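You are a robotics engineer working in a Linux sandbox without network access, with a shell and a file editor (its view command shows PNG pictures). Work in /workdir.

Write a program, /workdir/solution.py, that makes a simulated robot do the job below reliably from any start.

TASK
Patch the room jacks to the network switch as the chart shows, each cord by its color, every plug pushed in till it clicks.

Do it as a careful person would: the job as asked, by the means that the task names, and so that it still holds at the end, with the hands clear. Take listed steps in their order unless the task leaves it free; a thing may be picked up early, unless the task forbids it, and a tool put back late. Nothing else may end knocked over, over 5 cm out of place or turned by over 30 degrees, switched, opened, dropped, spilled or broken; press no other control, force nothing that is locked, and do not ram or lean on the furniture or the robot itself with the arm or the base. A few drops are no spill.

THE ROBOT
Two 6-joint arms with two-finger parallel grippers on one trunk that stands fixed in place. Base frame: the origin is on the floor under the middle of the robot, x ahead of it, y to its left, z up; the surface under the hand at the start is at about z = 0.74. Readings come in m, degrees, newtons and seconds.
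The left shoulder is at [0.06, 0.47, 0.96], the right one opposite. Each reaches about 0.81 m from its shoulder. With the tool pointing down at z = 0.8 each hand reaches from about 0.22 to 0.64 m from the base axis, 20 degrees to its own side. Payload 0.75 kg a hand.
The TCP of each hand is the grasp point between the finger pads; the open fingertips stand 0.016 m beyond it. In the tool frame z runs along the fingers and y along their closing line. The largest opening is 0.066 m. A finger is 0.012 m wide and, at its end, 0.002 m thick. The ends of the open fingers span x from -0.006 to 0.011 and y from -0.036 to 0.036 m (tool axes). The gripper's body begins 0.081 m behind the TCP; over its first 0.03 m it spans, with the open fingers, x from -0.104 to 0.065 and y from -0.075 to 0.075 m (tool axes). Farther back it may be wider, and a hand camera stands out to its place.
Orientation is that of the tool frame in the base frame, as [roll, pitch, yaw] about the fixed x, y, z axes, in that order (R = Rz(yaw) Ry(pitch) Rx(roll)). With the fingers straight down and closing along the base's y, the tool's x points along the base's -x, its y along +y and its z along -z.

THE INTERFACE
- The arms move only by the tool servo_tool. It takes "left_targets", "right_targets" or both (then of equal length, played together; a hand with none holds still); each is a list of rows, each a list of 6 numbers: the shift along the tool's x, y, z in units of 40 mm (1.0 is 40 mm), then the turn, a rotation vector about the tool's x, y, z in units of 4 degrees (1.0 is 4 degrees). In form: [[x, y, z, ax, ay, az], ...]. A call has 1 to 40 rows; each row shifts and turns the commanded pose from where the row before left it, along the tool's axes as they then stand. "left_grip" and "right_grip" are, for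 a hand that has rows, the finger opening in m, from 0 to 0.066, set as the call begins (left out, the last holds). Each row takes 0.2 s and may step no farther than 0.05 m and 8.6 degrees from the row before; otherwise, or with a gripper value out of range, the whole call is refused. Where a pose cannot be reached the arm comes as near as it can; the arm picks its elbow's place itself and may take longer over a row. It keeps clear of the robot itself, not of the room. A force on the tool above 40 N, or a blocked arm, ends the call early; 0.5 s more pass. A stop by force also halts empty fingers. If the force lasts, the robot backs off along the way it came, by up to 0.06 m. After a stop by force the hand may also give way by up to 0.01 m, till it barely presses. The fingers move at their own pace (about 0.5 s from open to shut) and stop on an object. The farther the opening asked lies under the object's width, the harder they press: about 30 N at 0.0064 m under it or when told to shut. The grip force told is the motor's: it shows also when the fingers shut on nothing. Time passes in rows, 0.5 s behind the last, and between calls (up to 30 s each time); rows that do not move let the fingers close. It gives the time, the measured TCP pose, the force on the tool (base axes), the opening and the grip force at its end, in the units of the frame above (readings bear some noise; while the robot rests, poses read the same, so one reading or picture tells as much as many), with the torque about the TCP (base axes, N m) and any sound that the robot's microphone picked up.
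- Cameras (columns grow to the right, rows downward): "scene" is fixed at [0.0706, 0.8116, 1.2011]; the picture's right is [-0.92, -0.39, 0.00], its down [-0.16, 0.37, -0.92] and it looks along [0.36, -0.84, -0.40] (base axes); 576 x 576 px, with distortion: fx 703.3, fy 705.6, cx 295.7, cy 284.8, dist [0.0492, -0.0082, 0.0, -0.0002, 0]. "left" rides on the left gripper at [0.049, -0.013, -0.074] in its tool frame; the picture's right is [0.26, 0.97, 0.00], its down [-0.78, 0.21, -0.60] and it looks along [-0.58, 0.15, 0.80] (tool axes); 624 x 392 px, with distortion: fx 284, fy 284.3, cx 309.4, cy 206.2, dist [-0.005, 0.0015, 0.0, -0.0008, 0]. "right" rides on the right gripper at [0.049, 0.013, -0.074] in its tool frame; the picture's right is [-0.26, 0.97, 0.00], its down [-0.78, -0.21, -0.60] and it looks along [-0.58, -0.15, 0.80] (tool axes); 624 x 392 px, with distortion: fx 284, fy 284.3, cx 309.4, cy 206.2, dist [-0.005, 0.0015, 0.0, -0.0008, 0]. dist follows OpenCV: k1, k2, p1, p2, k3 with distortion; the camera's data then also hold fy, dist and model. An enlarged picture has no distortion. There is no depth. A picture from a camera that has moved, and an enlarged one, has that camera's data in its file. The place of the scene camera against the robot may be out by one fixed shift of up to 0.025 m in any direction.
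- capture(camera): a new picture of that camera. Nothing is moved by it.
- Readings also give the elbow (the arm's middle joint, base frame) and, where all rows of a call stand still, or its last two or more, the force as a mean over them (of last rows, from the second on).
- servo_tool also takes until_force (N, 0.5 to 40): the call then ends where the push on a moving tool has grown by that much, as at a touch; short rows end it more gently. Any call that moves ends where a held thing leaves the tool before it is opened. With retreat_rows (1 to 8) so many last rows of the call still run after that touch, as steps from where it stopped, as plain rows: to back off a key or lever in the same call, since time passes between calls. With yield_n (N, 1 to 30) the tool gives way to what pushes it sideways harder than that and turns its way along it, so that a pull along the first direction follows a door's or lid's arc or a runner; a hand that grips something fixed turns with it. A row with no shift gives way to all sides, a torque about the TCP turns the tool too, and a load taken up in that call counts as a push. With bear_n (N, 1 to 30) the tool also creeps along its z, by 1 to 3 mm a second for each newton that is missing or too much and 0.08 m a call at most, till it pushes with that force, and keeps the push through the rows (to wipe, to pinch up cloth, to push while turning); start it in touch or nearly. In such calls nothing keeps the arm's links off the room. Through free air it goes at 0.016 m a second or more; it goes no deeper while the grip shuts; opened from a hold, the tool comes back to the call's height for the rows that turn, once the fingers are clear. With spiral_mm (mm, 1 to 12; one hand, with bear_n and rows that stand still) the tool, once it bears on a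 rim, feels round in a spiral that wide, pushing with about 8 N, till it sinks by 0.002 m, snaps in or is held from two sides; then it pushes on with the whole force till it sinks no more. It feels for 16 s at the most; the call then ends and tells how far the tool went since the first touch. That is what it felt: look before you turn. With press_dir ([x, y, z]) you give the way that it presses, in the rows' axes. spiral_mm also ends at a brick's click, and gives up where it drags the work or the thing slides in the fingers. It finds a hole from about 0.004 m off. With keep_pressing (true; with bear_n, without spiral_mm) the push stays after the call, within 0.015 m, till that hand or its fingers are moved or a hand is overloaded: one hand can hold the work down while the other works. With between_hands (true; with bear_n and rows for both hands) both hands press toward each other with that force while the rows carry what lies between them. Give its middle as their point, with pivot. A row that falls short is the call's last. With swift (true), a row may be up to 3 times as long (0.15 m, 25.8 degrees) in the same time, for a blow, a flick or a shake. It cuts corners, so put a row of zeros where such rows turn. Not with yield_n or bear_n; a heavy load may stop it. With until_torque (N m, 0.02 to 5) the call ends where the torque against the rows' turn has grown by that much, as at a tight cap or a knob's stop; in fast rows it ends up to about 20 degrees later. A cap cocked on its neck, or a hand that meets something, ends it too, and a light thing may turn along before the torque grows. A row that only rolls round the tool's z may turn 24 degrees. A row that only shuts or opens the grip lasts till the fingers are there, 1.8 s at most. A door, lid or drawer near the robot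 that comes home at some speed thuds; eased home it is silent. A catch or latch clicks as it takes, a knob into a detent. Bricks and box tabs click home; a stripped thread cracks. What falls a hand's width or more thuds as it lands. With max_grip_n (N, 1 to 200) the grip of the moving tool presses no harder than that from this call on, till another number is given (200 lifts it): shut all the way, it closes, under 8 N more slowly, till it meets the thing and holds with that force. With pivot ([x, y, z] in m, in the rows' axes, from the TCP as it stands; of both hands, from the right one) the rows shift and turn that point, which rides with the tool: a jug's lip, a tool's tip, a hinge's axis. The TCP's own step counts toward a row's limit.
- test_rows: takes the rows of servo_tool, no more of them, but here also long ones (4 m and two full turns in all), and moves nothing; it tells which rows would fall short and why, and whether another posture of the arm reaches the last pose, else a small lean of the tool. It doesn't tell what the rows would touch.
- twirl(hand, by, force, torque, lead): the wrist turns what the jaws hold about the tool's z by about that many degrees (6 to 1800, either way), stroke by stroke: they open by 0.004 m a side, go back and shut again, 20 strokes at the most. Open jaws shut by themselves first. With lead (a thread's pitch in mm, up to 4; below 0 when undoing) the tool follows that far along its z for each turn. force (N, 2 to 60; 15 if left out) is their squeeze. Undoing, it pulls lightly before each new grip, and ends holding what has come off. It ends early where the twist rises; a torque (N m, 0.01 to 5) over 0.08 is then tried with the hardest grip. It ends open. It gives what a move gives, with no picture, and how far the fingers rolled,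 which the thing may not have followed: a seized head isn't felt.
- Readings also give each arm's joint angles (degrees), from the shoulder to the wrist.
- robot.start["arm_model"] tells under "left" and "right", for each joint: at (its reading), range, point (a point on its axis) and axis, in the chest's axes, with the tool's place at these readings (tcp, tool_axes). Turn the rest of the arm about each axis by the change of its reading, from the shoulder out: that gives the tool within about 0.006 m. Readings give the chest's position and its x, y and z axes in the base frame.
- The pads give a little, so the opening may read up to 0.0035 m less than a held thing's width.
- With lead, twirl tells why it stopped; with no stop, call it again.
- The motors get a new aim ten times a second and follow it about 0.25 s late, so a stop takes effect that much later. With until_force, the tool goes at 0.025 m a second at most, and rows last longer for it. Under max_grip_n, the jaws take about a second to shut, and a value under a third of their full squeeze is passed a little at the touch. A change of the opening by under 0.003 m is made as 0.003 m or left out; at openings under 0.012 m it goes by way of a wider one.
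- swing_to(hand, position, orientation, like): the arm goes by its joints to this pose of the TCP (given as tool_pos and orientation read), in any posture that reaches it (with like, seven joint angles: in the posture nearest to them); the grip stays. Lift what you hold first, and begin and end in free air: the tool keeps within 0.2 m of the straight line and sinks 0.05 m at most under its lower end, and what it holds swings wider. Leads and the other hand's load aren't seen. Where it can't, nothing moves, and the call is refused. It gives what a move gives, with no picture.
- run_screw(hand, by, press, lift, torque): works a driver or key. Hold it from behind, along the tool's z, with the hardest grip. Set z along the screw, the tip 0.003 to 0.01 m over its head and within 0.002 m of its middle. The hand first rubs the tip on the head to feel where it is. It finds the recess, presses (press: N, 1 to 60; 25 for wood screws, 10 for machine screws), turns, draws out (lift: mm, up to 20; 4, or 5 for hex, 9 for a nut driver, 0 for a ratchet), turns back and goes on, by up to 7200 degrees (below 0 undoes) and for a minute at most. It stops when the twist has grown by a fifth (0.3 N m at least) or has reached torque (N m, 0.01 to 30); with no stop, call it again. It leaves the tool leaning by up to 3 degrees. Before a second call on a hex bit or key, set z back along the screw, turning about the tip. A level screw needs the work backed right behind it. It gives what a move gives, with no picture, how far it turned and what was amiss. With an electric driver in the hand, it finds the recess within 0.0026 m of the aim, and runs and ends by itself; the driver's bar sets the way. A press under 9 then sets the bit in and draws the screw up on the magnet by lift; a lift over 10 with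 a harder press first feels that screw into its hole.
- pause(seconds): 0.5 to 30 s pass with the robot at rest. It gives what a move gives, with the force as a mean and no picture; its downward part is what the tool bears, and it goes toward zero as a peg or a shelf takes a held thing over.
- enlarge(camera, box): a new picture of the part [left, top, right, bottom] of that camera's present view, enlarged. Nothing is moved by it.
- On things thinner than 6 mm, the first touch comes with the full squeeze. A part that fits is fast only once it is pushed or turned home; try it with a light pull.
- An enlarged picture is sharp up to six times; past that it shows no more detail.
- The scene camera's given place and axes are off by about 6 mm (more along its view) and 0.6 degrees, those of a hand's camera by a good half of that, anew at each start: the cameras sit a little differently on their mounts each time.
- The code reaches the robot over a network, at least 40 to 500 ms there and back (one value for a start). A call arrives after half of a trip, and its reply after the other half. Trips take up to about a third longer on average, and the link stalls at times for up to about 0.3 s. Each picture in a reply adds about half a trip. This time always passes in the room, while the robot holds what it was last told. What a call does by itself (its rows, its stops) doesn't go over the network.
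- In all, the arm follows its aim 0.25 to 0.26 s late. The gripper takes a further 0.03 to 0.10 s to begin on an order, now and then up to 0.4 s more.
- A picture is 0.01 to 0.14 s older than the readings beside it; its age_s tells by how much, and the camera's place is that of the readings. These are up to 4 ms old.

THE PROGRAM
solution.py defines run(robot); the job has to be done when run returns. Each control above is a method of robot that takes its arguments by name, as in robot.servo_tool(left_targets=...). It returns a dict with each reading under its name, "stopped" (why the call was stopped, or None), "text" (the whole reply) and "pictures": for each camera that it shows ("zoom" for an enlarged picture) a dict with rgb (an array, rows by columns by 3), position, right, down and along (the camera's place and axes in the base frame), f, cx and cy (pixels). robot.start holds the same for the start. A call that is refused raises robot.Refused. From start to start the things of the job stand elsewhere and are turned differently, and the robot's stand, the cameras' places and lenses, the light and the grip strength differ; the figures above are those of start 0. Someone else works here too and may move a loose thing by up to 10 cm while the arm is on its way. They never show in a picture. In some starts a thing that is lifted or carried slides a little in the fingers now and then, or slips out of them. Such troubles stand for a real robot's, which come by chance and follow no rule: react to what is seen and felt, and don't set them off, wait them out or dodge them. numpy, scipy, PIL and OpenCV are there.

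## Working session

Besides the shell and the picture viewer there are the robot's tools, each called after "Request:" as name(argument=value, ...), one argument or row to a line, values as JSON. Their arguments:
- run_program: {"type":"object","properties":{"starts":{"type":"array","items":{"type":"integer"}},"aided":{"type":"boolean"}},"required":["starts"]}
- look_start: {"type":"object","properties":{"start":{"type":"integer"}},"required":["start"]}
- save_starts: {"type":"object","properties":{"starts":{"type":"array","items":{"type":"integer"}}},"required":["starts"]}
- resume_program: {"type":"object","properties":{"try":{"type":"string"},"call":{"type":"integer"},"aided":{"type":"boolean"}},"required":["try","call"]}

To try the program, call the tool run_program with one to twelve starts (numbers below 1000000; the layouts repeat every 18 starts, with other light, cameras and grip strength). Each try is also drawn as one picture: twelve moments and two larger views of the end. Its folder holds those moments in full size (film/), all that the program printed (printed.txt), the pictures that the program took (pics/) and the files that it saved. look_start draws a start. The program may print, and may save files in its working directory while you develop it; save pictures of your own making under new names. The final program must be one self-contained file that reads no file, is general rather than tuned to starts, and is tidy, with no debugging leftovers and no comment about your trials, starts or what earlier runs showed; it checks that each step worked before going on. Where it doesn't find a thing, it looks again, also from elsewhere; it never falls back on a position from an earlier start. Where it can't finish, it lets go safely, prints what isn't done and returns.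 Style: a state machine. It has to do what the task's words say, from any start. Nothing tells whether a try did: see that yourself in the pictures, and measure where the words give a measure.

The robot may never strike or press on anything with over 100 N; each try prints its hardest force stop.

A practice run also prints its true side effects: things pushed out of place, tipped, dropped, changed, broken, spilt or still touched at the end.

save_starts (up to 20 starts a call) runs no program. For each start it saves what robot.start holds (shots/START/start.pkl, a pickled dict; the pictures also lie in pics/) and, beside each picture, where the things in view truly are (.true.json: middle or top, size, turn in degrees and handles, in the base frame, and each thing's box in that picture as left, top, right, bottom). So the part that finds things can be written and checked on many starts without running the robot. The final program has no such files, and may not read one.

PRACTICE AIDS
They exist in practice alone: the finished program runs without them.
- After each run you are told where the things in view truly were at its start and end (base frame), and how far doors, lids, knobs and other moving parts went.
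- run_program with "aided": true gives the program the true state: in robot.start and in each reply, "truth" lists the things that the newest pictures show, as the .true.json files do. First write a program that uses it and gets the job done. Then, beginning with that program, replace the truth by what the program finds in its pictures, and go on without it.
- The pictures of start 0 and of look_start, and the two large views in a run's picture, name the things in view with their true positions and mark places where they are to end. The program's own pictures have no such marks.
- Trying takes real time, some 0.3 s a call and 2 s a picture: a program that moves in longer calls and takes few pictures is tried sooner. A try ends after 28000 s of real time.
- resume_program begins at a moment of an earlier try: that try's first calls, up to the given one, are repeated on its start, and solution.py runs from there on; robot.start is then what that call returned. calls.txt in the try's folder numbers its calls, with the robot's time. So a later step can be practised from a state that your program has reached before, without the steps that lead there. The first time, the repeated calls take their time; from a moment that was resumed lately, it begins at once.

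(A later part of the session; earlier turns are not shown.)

```bash
cd /workdir; cat src/40_plan.py
```

```text
# ---------------------------------------------------------------- planning

# Sections of a finger (z, front x, back x, thickness) and the rest of the hand, in tool axes.
FINGER_SECTIONS = np.array([[-80, -20, 20, 42], [-45, -20, 20, 40], [-26, -16, 21, 33], [-18, -12, 18, 24],
                            [-7, -8, 15, 14], [16, 0, 10, 2.5]]) * MM
HAND_BODY = np.vstack([grid([-45, -10, 25], np.linspace(-80, 80, 5), [-81, -111]), grid([-104], [-25, 25], [-90, -111]),
                       grid([35, 65], [-35, 0, 35], [-62, -95]), grid([-25, 25], [-25, 25], [-140, -170, -200])]) * MM
TRUNK = (np.array([[-0.3, -0.7, 0], [0.168, 0.7, 0.842]]),
         np.array([[-0.3, 0.36, 0], [0.16, 0.7, 1.0]]), np.array([[-0.3, -0.7, 0], [0.16, -0.36, 1.0]]))
NEAREST_X, TABLE_DEPTH = 0.245, 0.25
SAFE_Z = 0.88
HOVER = 60 * MM
CARRY_Z = JACK_Z + 27 * MM
STANDOFF = 35 * MM
LEAST_MARGIN = 2.0
EASY_REACH = 0.52

Plug = namedtuple("Plug", "colour pose roll")
Grasp = namedtuple("Grasp", "tool held opening widths rolls cost")
Plan = namedtuple("Plan", "arm plug jack grasp resting cost")


def finger_skin():
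    heights = np.concatenate([np.arange(16, -30, -4), np.arange(-34, -81, -9)]) * MM
    front, back, thickness = (np.interp(heights, FINGER_SECTIONS[:, 0], column) for column in FINGER_SECTIONS.T[1:])
    return np.vstack([np.column_stack([front + share * (back - front), thickness, heights]) for share in np.linspace(0, 1, 4)])


FINGER_SKIN = finger_skin()


def hand_points(opening):
    return np.vstack([finger_points(FINGER_SKIN, side, opening) for side in (1, -1)] + [HAND_BODY])


def fingertips_at(tool, place):
    """The tool pose, shifted so that the middle between the fingers' ends is at the place."""
    return shifted(tool, place - apply(tool, BETWEEN_TIPS))


def boot_grasp(pitch, roll=0, turn=0, opening=22 * MM):
    """A firm hold on the boot's flat sides. A hand that leans aside by the roll turns the plug with it as it shuts."""
    level = fingertips_at(leaning((0, 0, 0), turn, pitch), np.array([-10, 0, -1.4]) * MM)
    tool = frame(roll=roll) @ level
    lowest = apply(tool, hand_points(opening))[:, 2].min()
    tool = shifted(tool, (0, 0, max(0, BOOT[0, 2] + 0.7 * MM - lowest)))
    cost = abs(pitch - 24) / 8 + (roll / 14.5) ** 2 + turn / 60 + (22 - opening / MM) / 2
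    return Grasp(tool, inverse(level), opening, (11.3 * MM, 14.6 * MM), (roll - 32, roll + 32), cost)


def cone_pinch(roll, turn, undone=0):
    """A hold on the round cone, which stays as it lies however the hand leans aside.
    A plug that lies on its side or its back is laid down with so much of its roll undone."""
    tool = frame(roll=roll) @ leaning((0, 0, 0), turn)
    tool = fingertips_at(tool, np.array([-31.5 * MM, 0, 0]) + 2.2 * MM * tool[:3, 2])
    rolls = sorted(np.sign(undone) * np.array([45, 180])) if undone else (-60, 60)
    return Grasp(tool, inverse(tool) @ frame(roll=undone), 16 * MM, (3.5 * MM, 14.6 * MM), rolls, 4 + abs(roll) / 10 + turn / 180)


PITCHES = (18, 25, 32, 38)
PLAIN_GRASPS = [boot_grasp(pitch) for pitch in PITCHES]
INSERTING_GRASPS = PLAIN_GRASPS + [boot_grasp(pitch, roll, 0, 20 * MM) for pitch in PITCHES
                                   for roll in (0, 8, -8, 16, -16, 22, -22, 28, -28, 36, -36)]
MOVING_GRASPS = ([boot_grasp(pitch, 0, turn) for pitch in (0, 18, 32) for turn in (0, 180)]
                 + [boot_grasp(pitch, roll, turn, 20 * MM) for pitch in (0, 18, 34) for roll in (13, -13, 26, -26) for turn in (0, 180)]
                 + [cone_pinch(roll, turn) for roll in (0, 15, -15, 24, -24, 32, -32, 40, -40) for turn in (0, 180)]
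                 + [cone_pinch(roll, turn, roll + 38 * np.sign(roll)) for roll in (25, -25, 40, -40) for turn in (0, 180)])


def backed_off(tool, length):
    return tool @ frame((0, 0, -length))


def jack_pose(panel, jack):
    return panel @ frame((0, JACK_Y[jack], 0))


def plug_in(jack, depth, across=(0, 0)):
    """The pose of a plug whose tip is this deep in a jack of the given pose."""
    return jack @ frame((depth - NOSE[1, 0], *across))


def carrying_way(tool, held, end):
    """Tool poses that lift a held plug, carry it over what lies about and lower it at the end pose."""
    raised = [shifted(plug, (0, 0, CARRY_Z - plug[2, 3])) for plug in (levelled(tool @ held), end)]
    return [plug @ inverse(held) for plug in (*raised, end)]


def peephole(arm, tool):
    """A pose high up from which the camera looks down the way that the fingers take to the tool pose."""
    upright = leaning((0, 0, 0), facing(tool), 10)
    for share in (1.0, 0.6, 0.3, 0.0):
        turn = to_vector(inverse(upright) @ tool @ frame(pitch=20)) * [0, 0, 0, share, share, share]
        pose = upright @ from_vector(turn)
        eye, sight = apply(pose, arm.mount[:3, 3]), apply(pose @ frame(pitch=-20), (0, 0, 1))
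        pose[:3, 3] = apply(tool, BETWEEN_TIPS) + sight * (SAFE_Z + eye[2] - TABLE_Z) / sight[2] - eye
        if arm.margin([pose]) > 4:
            break
    return pose


def lying_plug(colour, seen):
    pose = levelled(seen)
    return Plug(colour, shifted(pose, (0, 0, LYING_Z - pose[2, 3])), roll_of(seen))


def cheapest(plans):
    return min((plan for plan in plans if plan), key=lambda plan: plan.cost, default=None)


class Table:
    """What lies before the panel, and the moves that this leaves room for."""

    CELL = 3 * MM
    AXES = np.arange(0.1, 0.7, CELL), np.arange(-0.6, 0.7, CELL)

    def __init__(self, arms, calibration):
        self.arms, self.calibration = arms, calibration
        self.plugs, self.filled, self.tried = [], {}, []
        self.cords = np.zeros([len(axis) for axis in self.AXES], np.float32)

    @property
    def panel(self):
        return self.calibration.panel

    def others(self, plug):
        return [other for other in self.plugs if other is not plug]

    def note_cords(self, view, tool):
        pixels = view.project(apply(inverse(tool), grid(*self.AXES, [TABLE_Z + CORD_RADIUS]))).reshape(*self.cords.shape, 2)
        coloured = np.maximum.reduce([view.likeness(colour) for colour in COLOURS])
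        self.cords = np.where(sample(view.clear, pixels) > 0.99, sample(coloured, pixels), self.cords)

    def clutter(self, points):
        """The share of the points (last axis but one) that have a cord or a plug under them."""
        cells = (points[..., :2] - [axis[0] for axis in self.AXES]) / self.CELL
        return sample(self.cords, cells[..., ::-1]).mean(-1)

    def at_jack(self, jack, depth):
        return plug_in(jack_pose(self.panel, jack), depth)

    # ---- costs

    def room(self, pose, grasp, filled):
        """How far the hand, and the plug that it draws out from the pose, stay from fixed things."""
        hand, plug = hand_points(grasp.opening), apply(grasp.held, grid(np.arange(-36, 13, 8), [-6, 6], [-6, 6]) * MM)
        points = np.vstack([apply(backed_off(pose @ grasp.tool, length * MM), part)
                            for part, lengths in ((hand, (0, 12, 30, 60)), (plug, (30, 45, 60))) for length in lengths])
        return self.clearance(points, filled)

    def clearance(self, points, filled):
        local = apply(inverse(self.panel), points)
        boxes = [box_of(ROOM_JACKS), box_of(SWITCH_JACKS), PLATE]
        boxes += [PLUG_BODY + [SEATED_DEPTH - NOSE[1, 0], JACK_Y[jack], 0] for jack in filled]
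        return min(min(distance_to_box(local, box).min() for box in boxes),
                   min(distance_to_box(points, box).min() for box in TRUNK))

    def hindrance(self, plug, grasp, others, filled):
        """A cost for how awkward it is to take the plug so; None where it can't be done."""
        pose, (low, high) = plug.pose, grasp.rolls
        room = self.room(pose, grasp, filled) if low <= plug.roll <= high else -1
        if room < (1.5 * MM if grasp.widths[0] > 10 * MM else -2 * MM):
            return None
        tool = pose @ grasp.tool
        fingers = apply(tool, hand_points(grasp.opening))
        tips = apply(tool, grid([0, 5, 10], [-1, 1], [16]) * [MM, grasp.opening / 2 + 1.2 * MM, MM])
        cost = grasp.cost + 2 * ((2 * plug.roll - low - high) / (high - low)) ** 2 + max(0, 6 - room / MM) + 2 * self.clutter(tips)
        for other in others:
            if distance(other.pose, pose) < 0.1:
                gaps = [min(distance_to_box(points, part).min() for part in (NOSE, BOOT, CONE))
                        for points in (apply(inverse(other.pose), fingers), apply(inverse(other.pose), tips) * [1, 1, 0])]
                cost += 0.6 * max(0, 1 - gaps[0] / MM) + 12 * ramp(gaps[1], 1.5 * MM, -1 * MM)
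        return cost

    @staticmethod
    def strain(arm, tool, held, end):
        """A cost for how near its joints' ends the arm comes in a carry; None where it can't be done."""
        drawn = backed_off(tool, HOVER)
        way = [tool, drawn] + carrying_way(drawn, held, end)
        way.append(backed_off(way[-1], HOVER))
        if arm.margin(way) < LEAST_MARGIN:
            return None
        track = arm.track(arm.joints_for(tool), way[1:], 60 * MM)
        turn = wrap(np.diff([facing(arm.forward(joints)) for joints in track])).sum()
        margin = joint_margin(track)
        if margin < LEAST_MARGIN or abs(turn) > 185:
            return None
        return max(0, 10 - margin) / 3 + 30 * max(0, np.linalg.norm(arm.wrist(tool)) - EASY_REACH)

    def doubt(self, arm, plug, grasp):
        """A cost for the ways that have already been tried with a plug that lay there."""
        tried = [plan for plan in self.tried if plan.plug.colour == plug.colour and distance(plan.plug.pose, plug.pose) < 20 * MM]
        return sum(4 * (plan.arm is arm) * (1 + (plan.grasp is grasp)) + 3 * (plan.grasp.widths == grasp.widths) for plan in tried)

    # ---- plans

    def pushers(self, jack, grasps):
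        """The arms and grasps with which a plug can be pushed into the jack, as (cost, arm, grasp).
        A stretched arm pushes badly."""
        found = []
        for arm, grasp in itertools.product(self.arms, grasps):
            tool = self.at_jack(jack, SEATED_DEPTH + 5 * MM) @ inverse(grasp.held)
            reserve, reach = arm.margin([tool]), np.linalg.norm(arm.wrist(tool))
            if reserve > LEAST_MARGIN:
                tries = sum(plan.jack == jack and plan.arm is arm and np.allclose(plan.grasp.held, grasp.held) for plan in self.tried)
                found.append((max(0, 10 - reserve) / 2 + 90 * max(0, reach - EASY_REACH) + tries, arm, grasp))
        return found

    def insertion(self, plug, others, jack, pushers):
        """The best plan to take a plug straight into its jack, or None."""
        options, best = [], None
        for cost, arm, grasp in pushers:
            tight = self.hindrance(plug, grasp, others, self.filled) if arm.margin([plug.pose @ grasp.tool]) > LEAST_MARGIN else None
            if tight is not None:
                options.append(Plan(arm, plug, jack, grasp, None, cost + tight + self.doubt(arm, plug, grasp)))
        for plan in sorted(options, key=lambda plan: plan.cost):
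            if best and plan.cost >= best.cost:
                break
            strain = self.strain(plan.arm, plug.pose @ plan.grasp.tool, plan.grasp.held, self.at_jack(jack, -STANDOFF))
            if strain is not None:
                best = cheapest([best, plan._replace(cost=plan.cost + strain)])
        return best

    def resting_places(self, plug, jack):
        """Places on the table for a plug, as (cost, pose), the nearer and clearer ones first.
        A loose cord must not trail over the table's edge."""
        places = apply(self.panel, grid(np.arange(0.045 - TABLE_DEPTH, -0.069, 0.015), np.arange(-0.26, 0.261, 0.02), [LYING_Z - JACK_Z]))
        places = places[places[:, 0] > NEAREST_X]
        anchors = [self.at_jack(other, 0)[:3, 3] for other, colour in self.filled.items() if colour == plug.colour]
        for anchor in anchors:
            places = places[np.linalg.norm(places - anchor, axis=1) < CORD_SPAN]
        footprint = np.vstack([grid(np.arange(-42, 19, 4), np.arange(-9, 10, 3), [0]), grid([-16, -12, -8, -4], [-15, -12, 12, 15], [0])]) * MM
        lying, options = heading(plug.pose), []
        for yaw in lying - np.sign(lying) * np.arange(0, abs(lying) + 45, 25):
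            clutter = self.clutter(places[:, None] + apply(frame(yaw=yaw), footprint))
            trail = -apply(inverse(self.panel), places + apply(frame(yaw=yaw), (-0.12, 0, 0)))[:, 0]
            costs = (40 * clutter + 12 * np.linalg.norm(places - plug.pose[:3, 3], axis=1) + (abs(yaw - lying) / 50) ** 2
                     + 10 * np.linalg.norm(places - self.at_jack(jack, -0.1)[:3, 3], axis=1)
                     + (20 if anchors else 60) * np.maximum(0, trail + 0.06 - TABLE_DEPTH))
            options += [(cost, frame(place, yaw=yaw)) for cost, place in zip(costs, places)]
        return sorted(options, key=lambda option: option[0])

    def relay(self, plug, jack, holds):
        """The best plan to lay a plug where it can then be taken into its jack, or None.
        The holds are (cost, arm, grasp), the best first."""
        pushers, best, weighed = self.pushers(jack, PLAIN_GRASPS), None, 0
        for cost, resting in self.resting_places(plug, jack) * bool(holds and pushers):
            if weighed == 60 or (best and cost + holds[0][0] + min(each[0] for each in pushers) + 1.5 > best.cost):
                break
            able = [(extra, arm, grasp) for extra, arm, grasp in holds if arm.margin([resting @ inverse(grasp.held)]) > 5]
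            if not able or not any(arm.margin([resting @ grasp.tool]) > 8 for _, arm, grasp in pushers):
                continue
            onward = self.insertion(Plug(plug.colour, resting, 0), self.others(plug), jack, pushers)
            for extra, arm, grasp in able[:3] * bool(onward):
                strain = self.strain(arm, plug.pose @ grasp.tool, grasp.held, resting)
                if strain is not None and self.room(resting, grasp._replace(tool=inverse(grasp.held), opening=40 * MM), self.filled) > 5 * MM:
                    best = cheapest([best, Plan(arm, plug, jack, grasp, resting, cost + extra + strain + onward.cost)])
                    weighed += 1
                    break
        return best

    def holds(self, plug):
        """The best ways to take hold of a plug only to move it."""
        holds = []
        for grasp in MOVING_GRASPS:
            tight, tool = self.hindrance(plug, grasp, self.others(plug), self.filled), plug.pose @ grasp.tool
            for arm in self.arms * (tight is not None):
                margin = arm.margin([tool, backed_off(tool, HOVER)])
                if margin > LEAST_MARGIN:
                    holds.append((tight + max(0, 10 - margin) / 3 + self.doubt(arm, plug, grasp), arm, grasp))
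        return sorted(holds, key=lambda hold: hold[0])[:8]

    def way_in(self, plan, view, plug):
        """From a peephole view of the plug (levelled, tool frame): how far behind it the fingers come down, to slide in
        under the cords that lie across it, and how far it is drawn out from under them before it is lifted."""
        grasp = plan.grasp
        ends = grid(np.linspace(-2, 12, 8) * MM, np.outer([-1, 1], grasp.opening / 2 + np.array([0, 2.5]) * MM).ravel(), np.array([16, 4]) * MM)
        cords, foreign = view.cords(COLOURS), view.cords(set(COLOURS) - {plan.plug.colour})

        def possible(back):
            pose = plan.plug.pose @ frame((-back, 0, 0))
            return (self.room(pose, grasp, self.filled) > 3 * MM
                    and plan.arm.margin([pose @ grasp.tool, backed_off(pose @ grasp.tool, HOVER)]) > LEAST_MARGIN)

        def cost(back):
            pixels = view.project(apply(plug @ frame((-back, 0, 0)) @ grasp.tool, ends))
            return sample(cords, pixels).mean() + 2.5 * back + 0.04 * (back > 0)

        backs = [0, *itertools.takewhile(possible, np.arange(6, 43, 4) * MM)]
        landing = min((back for back in backs if back < 60 * MM + apply(grasp.tool, BETWEEN_TIPS)[0]), key=cost)
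        covered = sample(foreign, view.project(apply(plug, grid(np.arange(-24, 15, 2), [-4, 4], [6]) * MM))).sum() > 1.5
        note("  way in", [round(float(cost(b)), 2) for b in backs], round(landing / MM), covered)  #D
        snap("way", view, [(apply(plug @ frame((-landing, 0, 0)) @ grasp.tool, ends), (0, 255, 255))])  #D
        return landing, backs[-1] if covered or landing else 0

    def shadow(self, plug, jack):
        """How much harder the other plugs are to take once this jack is filled."""
        def cost(other, filled):
            costs = [self.hindrance(other, grasp, self.others(other), filled) for grasp in INSERTING_GRASPS[::3] + MOVING_GRASPS
                     if max(arm.margin([other.pose @ grasp.tool]) for arm in self.arms) > LEAST_MARGIN]
            return min([each for each in costs if each is not None], default=60)

        near = [other for other in self.others(plug) if distance(other.pose, self.at_jack(jack, 0)) < 0.14]
        return sum(cost(other, [*self.filled, jack]) - cost(other, self.filled) for other in near)

    def delay(self, plug, jack, jacks):
        """How well this step can wait. Plugs near the panel go before plugged cords hang over them. A cord's first plug
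        takes the jack on the side of its bend, which moves the second least; and it is the one that has less room to move."""
        def before_panel(each):
            return -apply(inverse(self.panel), each.pose[:3, 3])[0]

        def leeway(each):
            return min(before_panel(each) - 60 * MM, TABLE_DEPTH - 60 * MM - before_panel(each), each.pose[0, 3] - NEAREST_X - 30 * MM, 0)

        delay = 60 * before_panel(plug) + self.shadow(plug, jack)
        if len(jacks) == 1:
            return delay - 4
        bend = plug.pose @ frame((-0.2, 0, 0))
        delay += 6 * (jack != min(jacks, key=lambda each: distance(self.at_jack(each, 0), bend)))
        return delay + 12 * any(other.colour == plug.colour and leeway(other) < leeway(plug) for other in self.plugs)

    def next_plan(self, chart):
        """The step to take next, or None if no plug can be reached."""
        steps, best = [], None
        for plug in self.plugs:
            jacks = [jack for jack in chart[plug.colour] if jack not in self.filled]
            steps += [(self.delay(plug, jack, jacks), plug, jack) for jack in jacks]
        for delay, plug, jack in sorted(steps, key=lambda step: step[0]):
            if best and delay >= best.cost:
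                break
            plan = self.insertion(plug, self.others(plug), jack, self.pushers(jack, INSERTING_GRASPS))
            if not plan or plan.cost > 12:
                relay = self.relay(plug, jack, self.holds(plug))
                plan = cheapest([plan, relay and relay._replace(cost=relay.cost + 3)])
            best = cheapest([best, plan and plan._replace(cost=delay + max(0, plan.cost - 8) / 3)])
            note("   option", plug.colour, rpy(inverse(self.panel) @ plug.pose)[[0, 1, 5]], jack, round(delay, 1), plan and (round(plan.cost, 1), plan.resting is not None))  #D
        return best
```

```bash
cd /workdir; sed -n 1,260p src/50_job.py
```

```text
# ---------------------------------------------------------------- the job

ANY_ROLL = (0, 30, -30, 60, -60, 90)
CHART_LOOKOUTS = ((0, -6), (0, 4), (0, -16), (0, 14), (0, -26), (0.12, -15), (0.12, -30))
JACK_LOOKOUTS = ((6, 5), (6, 13), (13, 8), (-2, 8))
SEARCH_RADII = np.array([2.0, 2.0, 2.6, 1.5, 3.0]) * MM
PUSHING_FORCES = (7, 11, 15, 19, 23, 27, 31, 35)
MOST_PLANS, MOST_SETBACKS = 45, 24


class Job:
    """The state machine. Each state does one step, checks it and returns the next state."""

    def __init__(self, robot):
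        self.robot = robot
        self.arms = [Arm(robot, name) for name in ("left", "right")]
        self.calibration = self.table = self.chart = self.plan = None
        self.labels = {}
        # The plug that is being taken (base frame), the plug in the fingers (tool frame) and its jack (base frame).
        self.seen = self.held = self.jack = None
        self.landing = self.retreat = 0
        self.entries = self.plans = self.setbacks = 0

    def run(self):
        state = self.find_panel
        while state:
            note("STATE", state.__name__)  #D
            try:
                state = state()
            except (Setback, self.robot.Refused) as setback:
                note("SETBACK", state.__name__, setback)  #D
                self.setbacks += 1
                state = self.recover if self.setbacks < MOST_SETBACKS + 4 else None
        self.report()

    def report(self):
        if not self.chart:
            print("Not done: the panel was not found or its chart could not be read.")
            return
        missing = [f"{colour} in jack {jack + 1} from the left"
                   for colour, jacks in self.chart.items() for jack in jacks if jack not in self.table.filled]
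        print("Not done: " + ", ".join(missing) if missing else "All plugs are in.")

    @property
    def panel(self):
        return self.calibration.panel

    @property
    def empty_jacks(self):
        return [jack for jack in ALL_JACKS if jack not in self.table.filled]

    @property
    def nearest_first(self):
        return sorted(self.arms, key=lambda arm: arm is not self.arm)

    # ---- moving

    @staticmethod
    def go(arm, goal, grip=None):
        """Takes the hand to the goal, above everything that stands on the table."""
        ends = [shifted(pose, (0, 0, max(0, SAFE_Z - pose[2, 3]))) for pose in (arm.pose, goal)]
        if distance(arm.pose, ends[0]) > 12 * MM:
            arm.travel(ends[0])
        arm.travel(ends[1], goal, grip=grip)

    def park(self, arm):
        goal = leaning((0.30, 0.45 * arm.side, 1.02))
        if distance(arm.pose, goal) > 30 * MM:
            self.go(arm, goal)

    def bring(self, arm, goal):
        """Only one hand is before the panel at a time."""
        for other in self.arms:
            if other is not arm:
                self.park(other)
        self.arm = arm
        self.go(arm, goal, WIDE_OPEN)

    def lookout(self, arm, place, yaw=0, pitch=0):
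        """A tool pose given in the panel's frame, drawn toward the arm's side till it is in easy reach."""
        poses = [self.panel @ leaning(np.add(place, (0, arm.side * aside, 0)), yaw, pitch) for aside in np.arange(0, 0.3, 0.02)]
        return next((pose for pose in poses if arm.margin([pose]) > 8 and np.linalg.norm(arm.wrist(pose)) < 0.555), poses[-1])

    def tool_at_plug(self, behind=0, above=0):
        """The tool pose of the grasp, or one so far behind it along the plug and above it along the fingers."""
        return backed_off(levelled(self.seen) @ frame((-behind, 0, min(behind, 1.5 * MM))) @ self.plan.grasp.tool, above)

    def tool_at_jack(self, depth, across=(0, 0)):
        return plug_in(self.jack, depth, across) @ inverse(self.held)

    def depth_read(self):
        return apply(inverse(self.jack) @ self.arm.pose @ self.held, (NOSE[1, 0], 0, 0))[0]

    def check_hold(self):
        if not self.plan.grasp.widths[0] < self.arm.opening < self.plan.grasp.widths[1]:
            raise Setback("the fingers don't hold the plug")

    def put_down(self, held, resting):
        """Lays the plug on the table and lets it go."""
        arm = self.arm
        arm.travel(*carrying_way(arm.pose, held, shifted(resting, (0, 0, 3 * MM))), step=15 * MM, free=False)
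        self.let_go()

    def let_go(self):
        """Opens the fingers and, only once they are open, draws them back."""
        arm = self.arm
        opening = max(22 * MM, min(arm.opening + 6 * MM, 28 * MM))
        for _ in range(3):
            arm.grip(opening)
            if arm.opening > opening - 4 * MM:
                break
        self.held = None
        arm.travel(backed_off(arm.pose, 50 * MM), step=12 * MM)

    # ---- looking

    def sight_panel(self, view, wide=14 * MM):
        """Finds the panel near where it is expected, and calibrates the arm by it. Gives its pose (tool frame) or None."""
        arm = self.arm
        pose = inverse(arm.pose) @ self.panel
        steps = np.arange(-wide, wide + 0.1 * MM, 0.75 * MM)
        pose = best_shift(view, jack_edges(view, self.empty_jacks, 2 * MM), pose, grid([-8 * MM, 0, 8 * MM], steps, steps))
        pose, share, count = fit_pose([view], lambda view, _: panel_outline(view, self.empty_jacks), pose, spread(15, 3), (2, 1.2, 0.6, 0.3))
        note("  panel", arm.name, round(share, 2), count)  #D
        if share < 0.6 or count < 35:
            snap("nopanel", view, [(apply(pose, np.vstack([e.points for e in panel_outline(view, self.empty_jacks)])), (0, 0, 255))])  #D
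            return None
        self.learn_panel(view, pose, count)
        return pose

    def learn_panel(self, view, pose, count):
        """The face's few edges tell its pitch poorly, and its other angles only where several jacks show."""
        turn = 0.7 if count > 150 else 2.0
        self.calibration.learn_panel(self.arm, pose, middle_in_sight(view, pose), spread(1.5, (turn, 6, turn)))

    def unseen(self, colour):
        table = self.table
        return 2 - list(table.filled.values()).count(colour) - sum(plug.colour == colour for plug in table.plugs)

    def still_lying(self, view, plug):
        """Whether the view shows the plug where it lay before."""
        pose = inverse(self.arm.pose) @ plug.pose @ frame(roll=plug.roll)
        return shift_onto_plug(view, plug.colour, pose, 4 * MM)[1] > 0.75

    def loose_plugs(self, view, colour, known):
        """The plugs of a colour that the view shows lying on the table, beside those that are known."""
        arm, tool, found = self.arm, self.arm.pose, []
        seated = [view.project(apply(inverse(tool) @ self.table.at_jack(jack, SEATED_DEPTH), BOOT.mean(0))) for jack in self.table.filled]
        for place in boot_places(view, tool, colour, apply(self.panel, (-0.15, 0, 0))[:2], (0.15, 0.42)):
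            pixel = view.project(apply(inverse(tool), place))
            if (any(np.linalg.norm(pixel - other) < 12 for other in seated)
                    or any(np.linalg.norm(place - apply(plug.pose, BOOT.mean(0))) < 12 * MM for plug in known + found)):
                continue
            pose, rating = match_plug(view, tool, colour, place, range(0, 360, 10))
            if rating < 0.5:
                continue
            close = arm.look_closely(apply(pose, corners([[-0.045, -0.02, -0.01], [0.025, 0.02, 0.01]]))).of_colour(colour)
            pose, share = fit_lying_plug(close, colour, shift_onto_plug(close, colour, pose, 4 * MM)[0], ANY_ROLL)
            rating = rate_plug(close, colour, pose, np.zeros((1, 3)))[0]
            note("  plug", colour, rpy(inverse(self.panel) @ tool @ pose), round(share, 2), round(rating, 2))  #D
            snap("plug", close, [(plugpts(close, pose), (0, 255, 255))])  #D
            if rating > 0.45 and share > 0.5 and rating + share > 1.2:
                plug = lying_plug(colour, tool @ right_way_round(close, pose))
                if all(distance(plug.pose, other.pose) > 12 * MM for other in known + found):
                    found.append(plug)
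                    if not self.plans:
                        self.calibration.learn_height(arm, pose)
                        tool = arm.pose
            if len(found) == self.unseen(colour):
                break
        return found

    def spot_plugs(self, view, earlier):
        """Adds the plugs that the view shows to those on the table. Those that lie as they did earlier need no closer look."""
        table = self.table
        for colour in self.chart:
            own = view.of_colour(colour)
            for plug in earlier:
                known = [other for other in table.plugs if other.colour == colour]
                if (plug.colour == colour and self.unseen(colour) and self.still_lying(own, plug)
                        and all(distance(plug.pose, other.pose) > 12 * MM for other in known)):
                    table.plugs.append(plug)
            if self.unseen(colour):
                table.plugs += self.loose_plugs(own, colour, [plug for plug in table.plugs if plug.colour == colour])

    def sight_plug(self, wide, rolls=(0,)):
        """Measures the plug that is to be taken, if it lies within this distance of where it was last seen.
        Tells whether it was seen."""
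        arm, colour = self.arm, self.plan.plug.colour
        expected = inverse(arm.pose) @ self.seen
        view = arm.look_closely(apply(expected, corners(PLUG_BODY + np.array([[-1], [1]]) * (wide + 2 * MM)))).of_colour(colour)
        pose, share = fit_lying_plug(view, colour, shift_onto_plug(view, colour, expected, wide)[0], rolls)
        rating = rate_plug(view, colour, pose, np.zeros((1, 3)))[0]
        note("  sight plug", rpy(inverse(expected) @ pose), round(share, 2), round(rating, 2), contact_contrast(view, pose))  #D
        snap("sight", view, [(plugpts(view, pose), (0, 255, 255))])  #D
        if rating < 0.45 or share < 0.45 or rating + share < 1.1 or distance(pose, expected) > 2 * wide + 2 * MM:
            return False
        self.seen = arm.pose @ (right_way_round(view, pose) if rolls is ANY_ROLL else pose)
        return True

    def sight_held(self):
        """Measures how the plug sits between the fingers, and checks that it can be pushed in so."""
        arm = self.arm
        self.check_hold()
        view = arm.look_closely(apply(self.held, np.array([[-41, -6, -7], [-41, 6, -7], [18, -10, 8], [18, 10, 8]]) * MM))
        pose, share = fit_held_plug(view, self.held)
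        note("  held", rpy(inverse(self.plan.grasp.held) @ pose), round(share, 2), contact_contrast(view, pose))  #D
        snap("held", view, [(plugpts(view, pose), (0, 255, 255))])  #D
        gripped = apply(inverse(pose), BETWEEN_TIPS)
        if share < 0.5 or not -20 * MM < gripped[0] < -4 * MM or not -8 * MM < gripped[2] < 3 * MM:
            raise Setback("the plug sits badly in the fingers")
        if share > 0.7 and right_way_round(view, pose) is not pose:
            raise Setback("the plug is upside down")
        tool = self.table.at_jack(self.plan.jack, SEATED_DEPTH) @ inverse(pose)
        if arm.margin([tool]) < 0.5 or self.table.clearance(apply(tool, hand_points(arm.opening)), self.table.filled) < 0.5 * MM:
            raise Setback("the hand has no room at the jack")
        self.held = pose

    def sight_jack(self, wide, deviations):
        """Measures where the jack is, if it lies within this distance of where it is expected. Tells whether it was seen."""
        arm, pose = self.arm, inverse(self.arm.pose) @ self.jack
        view = arm.look_closely(apply(pose, grid([0], [-1, 1], [-0.6, 1.1]) * (wide + 14 * MM)))
        view.hide(apply(self.held, corners(part)) for part in (NOSE, BOOT))
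        seen, rating = match_jack(view, pose, wide)
        seen, share, count = fit_pose([view], jack_outline(self.plan.jack, self.empty_jacks), seen, deviations, (1.0, 0.6, 0.3, 0.3))
        note("  jack", rpy(inverse(pose) @ seen), round(rating, 2), round(share, 2), count)  #D
        snap("jack", view, [(apply(seen, np.vstack([e.points for e in jack_outline(self.plan.jack, self.empty_jacks)(view, seen)])), (0, 0, 255))])  #D
        if rating < 0.4 or share < 0.55 or count < 15:
            return False
        seen = arm.pose @ seen
        self.jack = frame(seen[:3, 3], roll=np.arcsin(seen[2, 1]) / DEG, yaw=heading(seen))
        return True

    # ---- states

    def find_panel(self):
        for x, z, pitch in ((0.32, 0.92, 40), (0.28, 0.96, 30), (0.38, 0.90, 40)):
            for arm, y in itertools.product(self.arms, (0.15, 0.02, 0.32)):
                self.bring(arm, leaning((x, y * arm.side, z), 0, pitch))
                view = arm.look()
                seen = search_panel(view, arm.pose)
                if seen is not None:
                    self.calibration = Calibration(self.arms, arm.pose @ seen)
                    self.table = Table(self.arms, self.calibration)
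                    self.learn_panel(view, seen, 0)
                    return self.calibrate
        return self.withdraw

    def calibrate(self):
        """Each arm looks at the panel from several sides, to learn the errors of its readings."""
        for arm in self.nearest_first:
            self.bring(arm, self.lookout(arm, (-0.14, 0, 0.13), 0, 40))
            view = arm.look()
            seen = search_panel(view, arm.pose)
            if seen is not None:
                self.learn_panel(view, seen, 0)
            for place, yaw, pitch in (((-0.09, 0.05, 0.07), 0, 20), ((-0.12, 0.15, 0.08), -35, 10),
```

```bash
cd /workdir; sed -n 260,520p src/50_job.py; cat dev/header.py dev/job.py
```

```text
            for place, yaw, pitch in (((-0.09, 0.05, 0.07), 0, 20), ((-0.12, 0.15, 0.08), -35, 10),
                                      ((-0.11, 0, 0.08), 30, 15), ((-0.19, 0.05, 0.12), 0, 15)):
                arm.travel(self.lookout(arm, np.multiply(place, (1, arm.side, 1)), yaw * arm.side, pitch))
                self.sight_panel(arm.look())
        note("PANEL", rpy(self.panel))  #D
        return self.read_labels

    def read_labels(self):
        """Reads what is written over each jack."""
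        self.labels = {}
        for arm, aside in itertools.product(self.nearest_first, (0, 0.08, -0.08)):
            self.bring(arm, self.lookout(arm, (-0.14, aside, 0.13), 0, 45))
            for row in (ROOM_JACKS, SWITCH_JACKS):
                unread = [jack for jack in ALL_JACKS if JACK_Y[jack] in row and jack not in self.labels]
                if unread:
                    view = arm.look_closely(apply(inverse(arm.pose) @ self.panel, corners(box_of(row) * [0, 1, 1])))
                    panel = self.sight_panel(view)
                    snap("labels", view)  #D
                    for jack in unread * (panel is not None):
                        label = jack_label(view, panel, jack)
                        if label:
                            self.labels[jack] = label
            if len(self.labels) == len(JACK_Y):
                return self.read_chart
        raise Setback("the labels can't be read")

    def read_chart(self):
        """Reads from the chart which room jack and which port each colour joins.
        The fingers hide a part of it, so its cells are gathered over several looks."""
        rows = [{jack: label for jack, label in self.labels.items() if JACK_Y[jack] in row} for row in (ROOM_JACKS, SWITCH_JACKS)]
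        between_fingers = np.vstack([finger_points(np.array([TIP_FRONT, FINGER_ROOT]), side, WIDE_OPEN) for side in (1, -1)])
        jacks = {}
        for arm, (aside, yaw) in itertools.product(self.nearest_first, CHART_LOOKOUTS):
            self.bring(arm, self.lookout(arm, (-0.16, aside * arm.side, 0.2), yaw * arm.side, 15))
            view = arm.look_closely(between_fingers)
            snap("chart", view)  #D
            for (colour, end), word in chart_cells(view, inverse(arm.pose) @ self.panel).items():
                jack = same_word(word, rows[end])
                if jack is not None:
                    jacks[colour, end] = jack
            note("CHART", jacks)  #D
            if len(set(jacks.values())) == 2 * len(COLOURS):
                self.chart = {colour: (jacks[colour, 0], jacks[colour, 1]) for colour in COLOURS}
                return self.survey
        raise Setback("the chart can't be read")

    def survey(self):
        """Looks over the table till all loose plugs are found."""
        table = self.table
        self.plan = self.jack = None
        if len(table.filled) == 2 * len(self.chart):
            return self.verify
        earlier, table.plugs = table.plugs, []
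        for aside, arm, (x, pitch) in itertools.product((0, 0.2), self.nearest_first, ((-0.2, 5), (-0.26, -5), (-0.14, 15))):
            self.bring(arm, self.lookout(arm, (x, aside * arm.side, 0.2), -10 * arm.side, pitch))
            view = arm.look()
            self.sight_panel(view)
            snap("scan", view)  #D
            self.spot_plugs(view, earlier)
            table.note_cords(view, arm.pose)
            if not any(self.unseen(colour) for colour in self.chart):
                break
        show_table(self)  #D
        return self.choose

    def choose(self):
        self.plans += 1
        if self.plans > MOST_PLANS:
            return self.withdraw
        self.plan = self.table.next_plan(self.chart)
        if not self.plan:
            raise Setback("no plug that can be taken was seen")
        show_plan(self)  #D
        return self.peek

    def peek(self):
        """Looks down the way that the fingers will come, to see whether the plug still lies as planned and what lies across it."""
        plan, table = self.plan, self.table
        arm, planned = plan.arm, plan.plug
        self.bring(arm, peephole(arm, planned.pose @ plan.grasp.tool))
        self.seen = planned.pose @ frame(roll=planned.roll)
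        if not self.sight_plug(12 * MM, ANY_ROLL):
            table.plugs = table.others(planned)
            raise Setback("the plug is not where it was")
        plug, (low, high) = lying_plug(planned.colour, self.seen), plan.grasp.rolls
        if (distance(plug.pose, planned.pose) > 14 * MM or abs(heading(inverse(planned.pose) @ plug.pose)) > 14
                or not low - 5 < plug.roll < high + 5):
            table.plugs = table.others(planned) + [plug]
            return self.choose
        pose = inverse(arm.pose) @ levelled(self.seen)
        view = arm.look_closely(apply(pose, corners(np.array([[-75, -22, -6], [20, 22, 15]]) * MM)))
        self.landing, self.retreat = table.way_in(plan, view, pose)
        return self.take

    def take(self):
        """Closes in on the plug, looking again at each step, and grips it."""
        arm, grasp = self.arm, self.plan.grasp
        self.go(arm, self.tool_at_plug(self.landing, HOVER), grasp.opening)
        seen = self.sight_plug(12 * MM)
        arm.travel(self.tool_at_plug(self.landing, 22 * MM), step=10 * MM)
        if not self.sight_plug(5 * MM if seen else 10 * MM) and not seen:
            raise Setback("the plug is not where it was")
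        arm.travel(self.tool_at_plug(self.landing, 0 if self.landing else 4 * MM), step=6 * MM, free=not self.landing)
        self.sight_plug(3 * MM)
        goal = self.tool_at_plug()
        arm.travel(goal, step=4 * MM, free=False)
        note("  landed", rpy(inverse(goal) @ arm.pose), arm.force)  #D
        if arm.pose[2, 3] - goal[2, 3] > 4.5 * MM:
            raise Setback("the fingers came down on something")
        arm.grip(0)
        self.held = grasp.held
        note("  closed", arm.opening, rpy(inverse(goal) @ arm.pose), arm.force)  #D
        if arm.opening < grasp.widths[0]:
            raise Setback("the fingers missed the plug")
        return self.lift

    def lift(self):
        arm = self.arm
        drawn = shifted(arm.pose, levelled(self.seen)[:3, :3] @ (-self.retreat, 0, self.retreat / 15))
        arm.travel(drawn, backed_off(drawn, HOVER), step=12 * MM)
        self.check_hold()
        return self.carry if self.plan.resting is None else self.lay_down

    def lay_down(self):
        self.put_down(self.held, self.plan.resting)
        self.table.plugs = self.table.others(self.plan.plug)
        self.table.tried.append(self.plan)
        return self.survey

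    def carry(self):
        self.sight_held()
        self.jack, self.entries = jack_pose(self.panel, self.plan.jack), 0
        self.arm.travel(*carrying_way(self.arm.pose, self.held, self.jack_lookouts()[0]), step=20 * MM)
        return self.find_jack

    def jack_lookouts(self):
        """Poses of the plug at which the camera sees past it to the jack."""
        return [plug_in(self.jack, -STANDOFF, (-aside * self.arm.side * MM, -below * MM)) for aside, below in JACK_LOOKOUTS]

    def find_jack(self):
        for index, place in enumerate(self.jack_lookouts()):
            if index or self.entries:
                self.arm.travel(place @ inverse(self.held), step=8 * MM)
            self.sight_held()
            if self.sight_jack(13 * MM, spread(5, (1, 2, 1))):
                return self.aim
        raise Setback("the jack is not in sight")

    def aim(self):
        """Brings the plug's tip straight before the jack and measures both once more."""
        self.arm.travel(self.tool_at_jack(-20 * MM), self.tool_at_jack(-11 * MM), step=6 * MM)
        self.sight_held()
        self.sight_jack(4 * MM, spread(1.5, (0.5, 1.5, 0.5)))
        return self.enter

    def enter(self):
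        """Sets the nose on the jack and circles it there under a light push, so that it slips in."""
        arm, steps = self.arm, np.arange(30)
        arm.clicked = False
        arm.travel(self.tool_at_jack(-4 * MM), self.tool_at_jack(1 * MM), step=3 * MM, free=False)
        show_tip(self, "in")  #D
        radii = np.minimum(1, steps / 20) * np.minimum(1, steps[::-1] / 3)
        circle = radii[:, None] * np.column_stack([np.cos(36 * DEG * steps), np.sin(36 * DEG * steps)])
        arm.press([self.tool_at_jack(1.5 * MM, SEARCH_RADII[self.entries] * point) for point in circle],
                  [self.jack[:3, :3] @ (4.5, *(2 * point)) for point in circle])
        show_tip(self, "circle")  #D
        return self.push

    def push(self):
        """Pushes harder and harder till the latch clicks, as long as the plug goes in as far as it should."""
        arm = self.arm
        for force in PUSHING_FORCES:
            arm.press([self.tool_at_jack(min(self.depth_read() + MM, SEATED_DEPTH))], [force * self.jack[:3, 0]])
            show_tip(self, f"{force} N")  #D
            if arm.clicked:
                return self.release
            if self.depth_read() < min((force - 2) / 3, 8) * MM:
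                break
        snap("blocked", arm.look_closely(apply(self.held, grid([-10, 20], [-12, 12], [-5, 12]) * MM)))  #D
        self.entries += 1
        if self.entries == len(SEARCH_RADII):
            raise Setback("the plug doesn't go in")
        self.back_out()
        return self.find_jack

    def back_out(self):
        self.arm.relax()
        self.arm.travel(shifted(self.arm.pose, -max(0, self.depth_read() + 15 * MM) * self.jack[:3, 0]), step=5 * MM, free=False)

    def release(self):
        self.table.filled[self.plan.jack] = self.plan.plug.colour
        self.table.plugs = self.table.others(self.plan.plug)
        self.arm.relax()
        self.let_go()
        return self.survey

    def verify(self):
        """Looks at the plugged jacks. One that shows no plug of its colour counts as empty again."""
        table = self.table
        unsure = dict(table.filled)
        for arm, aside, pitch in itertools.product(self.nearest_first, (0.08, -0.08), (30, 10)):
            self.bring(arm, self.lookout(arm, (-0.13, aside, 0.14), 0, pitch))
            view = arm.look()
            snap("verify", view)  #D
            unsure = {jack: colour for jack, colour in unsure.items()
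                      if not shows_boot(view, colour, inverse(arm.pose) @ table.at_jack(jack, SEATED_DEPTH))}
            note("  unsure", unsure)  #D
            if not unsure:
                return self.withdraw
        for jack in unsure:
            del table.filled[jack]
        return self.survey

    def recover(self):
        """After a setback: leaves a plug that has clicked in, lays any other back, and starts afresh."""
        arm, plan = self.arm, self.plan
        if plan and not any(plan is each for each in self.table.tried):
            self.table.tried.append(plan)
        if self.held is not None and arm.opening > 3 * MM and (arm.pose @ self.held)[2, 3] > TABLE_Z + 25 * MM:
            return self.lay_back
        if arm.pose[2, 3] < SAFE_Z - 20 * MM:
            self.let_go()
        self.held = None
        if self.setbacks >= MOST_SETBACKS:
            return self.withdraw
        return self.survey if self.chart else self.read_labels if self.table else self.find_panel

    def lay_back(self):
        """Lays the plug where it was taken or, if the arm can't get there, down where it is."""
        arm, plan, held = self.arm, self.plan, self.held
        if self.jack is not None:
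            if arm.clicked and distance(arm.pose @ held, plug_in(self.jack, SEATED_DEPTH)) < 6 * MM:
                return self.release
            self.back_out()
        self.held = None
        try:
            self.put_down(inverse(plan.grasp.tool), plan.plug.pose @ frame((-self.retreat, 0, 0)))
        except Setback:
            here = lying_plug(plan.plug.colour, arm.pose @ held).pose
            self.put_down(held, shifted(here, (min(0, self.panel[0, 3] - 80 * MM - here[0, 3]), 0, 0)))
        return self.recover

    def withdraw(self):
        for arm in self.nearest_first:
            self.park(arm)
        return None


def run(robot):
    Job(robot).run()
import pickle as _pickle, time as _time, traceback as _tb
import numpy as _np
_np.set_printoptions(precision=2, suppress=True, linewidth=200)
_LOG = []
_STATE = {"n": 0, "file": None, "shots": 0, "t": 0, "most": 1100, "began": _time.time(), "seconds": 4200}
def extra(r):
    return [l for l in r["text"].split("\n") if not l.startswith(("stops so far", "t:", "left_", "right_", "chest", "left joints", "right joints"))]
def note(*a):
    if _STATE["file"]: print(f"[{_STATE['n']}]", *a, file=_STATE["file"], flush=True)
def rpy(T):
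    return _np.r_[T[:3, 3] * 1000, Rotation.from_matrix(T[:3, :3]).as_euler("xyz", degrees=True)].round(1)
def snap(name, v, items=()):
    if not _STATE["file"]: return
    im = (255 * (v.rgb[..., ::-1] / 255.) ** 0.7).astype(_np.uint8).copy()
    for P, col in items:
        for p in v.project(P): cv2.circle(im, tuple(p.round().astype(int)), 1 if v.focal > 500 else 0, col, -1)
    cv2.imwrite(f"s{_STATE['n']:04d}_{name}.jpg", im[::-1, ::-1], [1, 88])
def plugpts(v, T):
    return apply(T, _np.vstack([e.points[::2] for e in plug_by_contrast(False)(v, T)[:4]]))
def keep(name, obj):
    if _STATE["file"]: _LOG.append((_STATE["n"], "keep", name, _pickle.loads(_pickle.dumps(obj))))
class Recorder:
    def __init__(s, robot):
        s._r = robot; s.start = robot.start; s.Refused = robot.Refused; s.truth = robot.start.get("truth")
        _STATE["file"] = open("log.txt", "w"); s._store("start", {}, robot.start)
    def _store(s, name, k, r):
        q = dict(r); q["pictures"] = {c: {a: b for a, b in p.items() if a != "rgb"} for c, p in (r.get("pictures") or {}).items()}
        _LOG.append((_STATE["n"], name, k, q))
    def __getattr__(s, name):
        def call(**k):
            if _STATE["n"] >= _STATE["most"] or _time.time() - _STATE["began"] > _STATE["seconds"]: raise SystemError("call budget")
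            r = getattr(s._r, name)(**k); _STATE["n"] += 1; s._store(name, k, r)
            if r.get("truth") is not None: s.truth = r["truth"]
            if name not in ("capture", "enlarge") and extra(r): note("  !!", extra(r))
            return r
        return call
    def close(s):
        _pickle.dump(_LOG, open("log.pkl", "wb"))
def truths(job, colour):
    return [(t['centre'], t['yaw'], t['tilt']) for t in (getattr(job.robot, 'truth', None) or []) if t['name'] == colour + ' plug']
def show_tip(job, tag):
    a = job.arm; note("  tip", tag, rpy(inverse(plug_in(job.jack, 0)) @ a.pose @ job.held), a.force.round(), a.clicked)
def show_plan(job):
    p = job.plan; g = Rotation.from_matrix((p.grasp.tool @ FINGERS_DOWN)[:3, :3]).as_euler("XYZ", degrees=True).round()
    note("PLAN", p.arm.name, p.plug.colour, rpy(inverse(job.panel) @ p.plug.pose), "jack", p.jack, "grasp", g, round(p.grasp.opening * 1000), "rest", None if p.resting is None else rpy(inverse(job.panel) @ p.resting), round(p.cost, 1))
def show_table(job):
    t = job.table; keep("table", (t.panel, dict(t.filled), [tuple(p) for p in t.plugs], t.cords.astype(_np.float16), [a.errors for a in job.arms]))
def logged_run(robot):
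    robot = Recorder(robot)
    try: Job(robot).run()
    except SystemError: note('CUT OFF'); print('cut off by the development budget')
    except Exception: note(_tb.format_exc()); raise
    finally: robot.close()
run = logged_run
```

```bash
cd /workdir; cat dev/b1.py; cat tmp/corpus.py; cat dev/dbg.py; cat tmp/corpus.log; ls tmp/corpus; ps aux | grep corpus | head -3
```

```text
import random
class Bench(Job):
    def enter(self):
        arm=self.arm; _STATE['most']=1500
        variants=['cone4','rock4','light']; self.table.clearance=lambda *a:1
        mis=[(0,-2,0),(0,3,0),(0,-5,0),(0,5,0),(0,-7.5,0),(0,-1,3.5),(0,-1,-3.5),(2.5,-1,0)]
        trials=[(m,v) for m in mis for v in variants]
        note('REACH',np.linalg.norm(arm.wrist(arm.pose)))
        for k,(m,v) in enumerate(trials):
            try:
                if k:
                    arm.travel(self.jack_lookouts()[0]@inverse(self.held),step=8*MM)
                    self.sight_held(); self.sight_jack(13*MM,spread(5,(1,2,1))); self.aim()
                true=self.jack; h=rpy(inverse(self.plan.grasp.held)@self.held)
                self.jack=true@frame(roll=m[0],pitch=m[1],yaw=m[2])
                arm.travel(self.tool_at_jack(-8*MM),step=3*MM)
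                Job.enter(self)
                line=f"{self.depth_read()/MM:.1f} |"
                if v=='light': arm.read(self.robot.servo_tool(**{arm.name+'_targets':[[0]*6]*3,arm.name+'_grip':0.0},max_grip_n=14))
                s=np.arange(1,17); th=60*DEG*s; env=np.minimum(1,s[::-1]/3-1/3)
                for force in (7,11,15,19,23,27):
                    d=min(self.depth_read()+MM,SEATED_DEPTH); A=4*(v=='rock4'); mid=frame((-3*MM,0,0))
                    ok=arm.press([self.jack@frame((d/2,0,0))@frame(pitch=A*np.sin(22.5*DEG*k))@frame((d/2-NOSE[1,0],0,0))@inverse(self.held) for k in s],[self.jack[:3,:3]@(force,4*e*np.cos(t),4*e*np.sin(t)) for t,e in zip(th,env)])
                    line+=f" {self.depth_read()/MM:.1f}"+('' if ok else '!')
                    if arm.clicked or self.depth_read()<2*MM: break
                note('TRIAL',m,v,h[[0,2,4]],line,force if arm.clicked else 'NO',round(np.linalg.norm(arm.force)))
                self.jack=true; arm.relax(); line=''
                if v=='light': arm.read(self.robot.servo_tool(**{arm.name+'_targets':[[0]*6]*3,arm.name+'_grip':0.0},max_grip_n=200))
                for force in (8,13,18,23,28,28,28):
                    if self.depth_read()<-1*MM: break
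                    goal=self.tool_at_jack(self.depth_read()-MM)
                    arm.press([goal]*6,[self.jack[:3,:3]@(-force,3*np.cos(t),3*np.sin(t)) for t in th[:6]]); line+=f" {self.depth_read()/MM:.1f}"
                note('  out',line); arm.relax()
                if self.depth_read()>-8*MM: self.back_out()
            except Setback as e:
                note('TRIAL',m,v,'setback',e)
                if 'hold' in str(e) or 'badly' in str(e): break
        self.report=lambda:0
        return None
def run(robot):
    robot = Recorder(robot)
    try: Bench(robot).run()
    except SystemError: note('CUT OFF')
    except Exception: note(_tb.format_exc()); raise
    finally: robot.close()
# corpus.py RUN_startS : replays a run with its own solution.py and keeps the state at every picture
import sys,pickle,glob,os,cv2,numpy as np,importlib.util
d=glob.glob('/workdir/runs/'+sys.argv[1])[0]; L=[e for e in pickle.load(open(d+'/log.pkl','rb')) if e[1]!='keep']
spec=importlib.util.spec_from_file_location('old',d+'/solution.py'); M=importlib.util.module_from_spec(spec); sys.modules['old']=M; spec.loader.exec_module(M)
fs=sorted(glob.glob(d+'/pics/*.png'),key=lambda f:int(os.path.basename(f).split('_')[0])); fs=[f for f in fs if not os.path.basename(f).startswith('000')]
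F={e[0]:f for e,f in zip([e for e in L if e[1] in('capture','enlarge')],fs)}
out={}
class Done(BaseException): pass
class R:
    class Refused(Exception): pass
    def __init__(s):
        s.n=0; s.start=dict(L[0][3]); s.start['pictures']={c:dict(L[0][3]['pictures'][c],rgb=cv2.imread(f'{d}/pics/000_{c}.png')[...,::-1].copy()) for c in('left','right')}
    def __getattr__(s,name):
        def call(**k):
            s.n+=1
            if s.n>=len(L): raise Done
            n,nm,kk,r=L[s.n]
            if nm!=name: print('diverged',n,nm,name); raise Done
            r=dict(r)
            if n in F:
                r['pictures']={c:dict(p,rgb=cv2.imread(F[n])[...,::-1].copy()) for c,p in r['pictures'].items()}
                j=job; a=j.arm; fr=sys._getframe(); names=[]
                while fr: names.append(fr.f_code.co_name); fr=fr.f_back
                p=j.plan
                out[n]=dict(file=F[n],cam={k:v for k,v in list(r['pictures'].values())[0].items() if k!='rgb'},names=names[1:5],arm=a.name,tool=a.pose,mount=a.mount,opening=a.opening,cast=a.cast,errors=a.errors,joints=a.joints,
                    panel=j.calibration and j.panel,filled=j.table and dict(j.table.filled),plugs=j.table and [tuple(q) for q in j.table.plugs],seen=j.seen,held=j.held,jack=j.jack,
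                    plan=p and dict(plug=tuple(p.plug),jack=p.jack,grasp=tuple(p.grasp),resting=p.resting))
            else: r['pictures']={}
            return r
        return call
job=M.Job(R())
try: job.run()
except Done: pass
pickle.dump(out,open('/workdir/tmp/corpus/'+sys.argv[1]+'.pkl','wb')); print(sys.argv[1],len(out),job.robot.n,len(L))
import sys; sys.path.insert(0,'/workdir/dev')
from main import *; import pickle,time
np.set_printoptions(precision=2,suppress=True,linewidth=170)
def vec(T): return to_vector(T)/spread(1,1)
def rpy(T): return np.r_[T[:3,3]*1000,Rotation.from_matrix(T[:3,:3]).as_euler('xyz',degrees=True)]
def toolof(r,h): return frame(r[h+'_tool_pos'],*r[h+'_orientation'])
def draw(v,items,gamma=0.7,mask=False):
    im=(255*(v.rgb[...,::-1]/255.)**gamma).astype(np.uint8).copy()
    if mask: im[v.clear<.5,0]=120
    for P,col in items:
        for p in v.project(P): cv2.circle(im,tuple(p.round().astype(int)),1 if v.focal>500 else 0,col,-1)
    return im[::-1,::-1].copy()
def mont(ims,cols=3,out='/workdir/tmp/m.png',scale=1):
    if scale!=1: ims=[cv2.resize(i,None,fx=scale,fy=scale,interpolation=cv2.INTER_AREA) for i in ims]
    H=max(i.shape[0] for i in ims);W=max(i.shape[1] for i in ims); rows=(len(ims)+cols-1)//cols
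    M=np.zeros((rows*H,cols*W,3),np.uint8)
    for k,i in enumerate(ims): M[k//cols*H:k//cols*H+i.shape[0],k%cols*W:k%cols*W+i.shape[1]]=i
    cv2.imwrite(out,M)
Not done: yellow in jack 11 from the left
027_start34 213 499 500
All plugs are in.
027_start35 253 628 629
Not done: yellow in jack 11 from the left
027_start37 173 490 491
027_start34.pkl
027_start35.pkl
027_start37.pkl
agent     8605  0.0  0.0   3528  2392 ?        S    03:20   0:00 xargs -P 2 -n 1 python3 tmp/corpus.py
```

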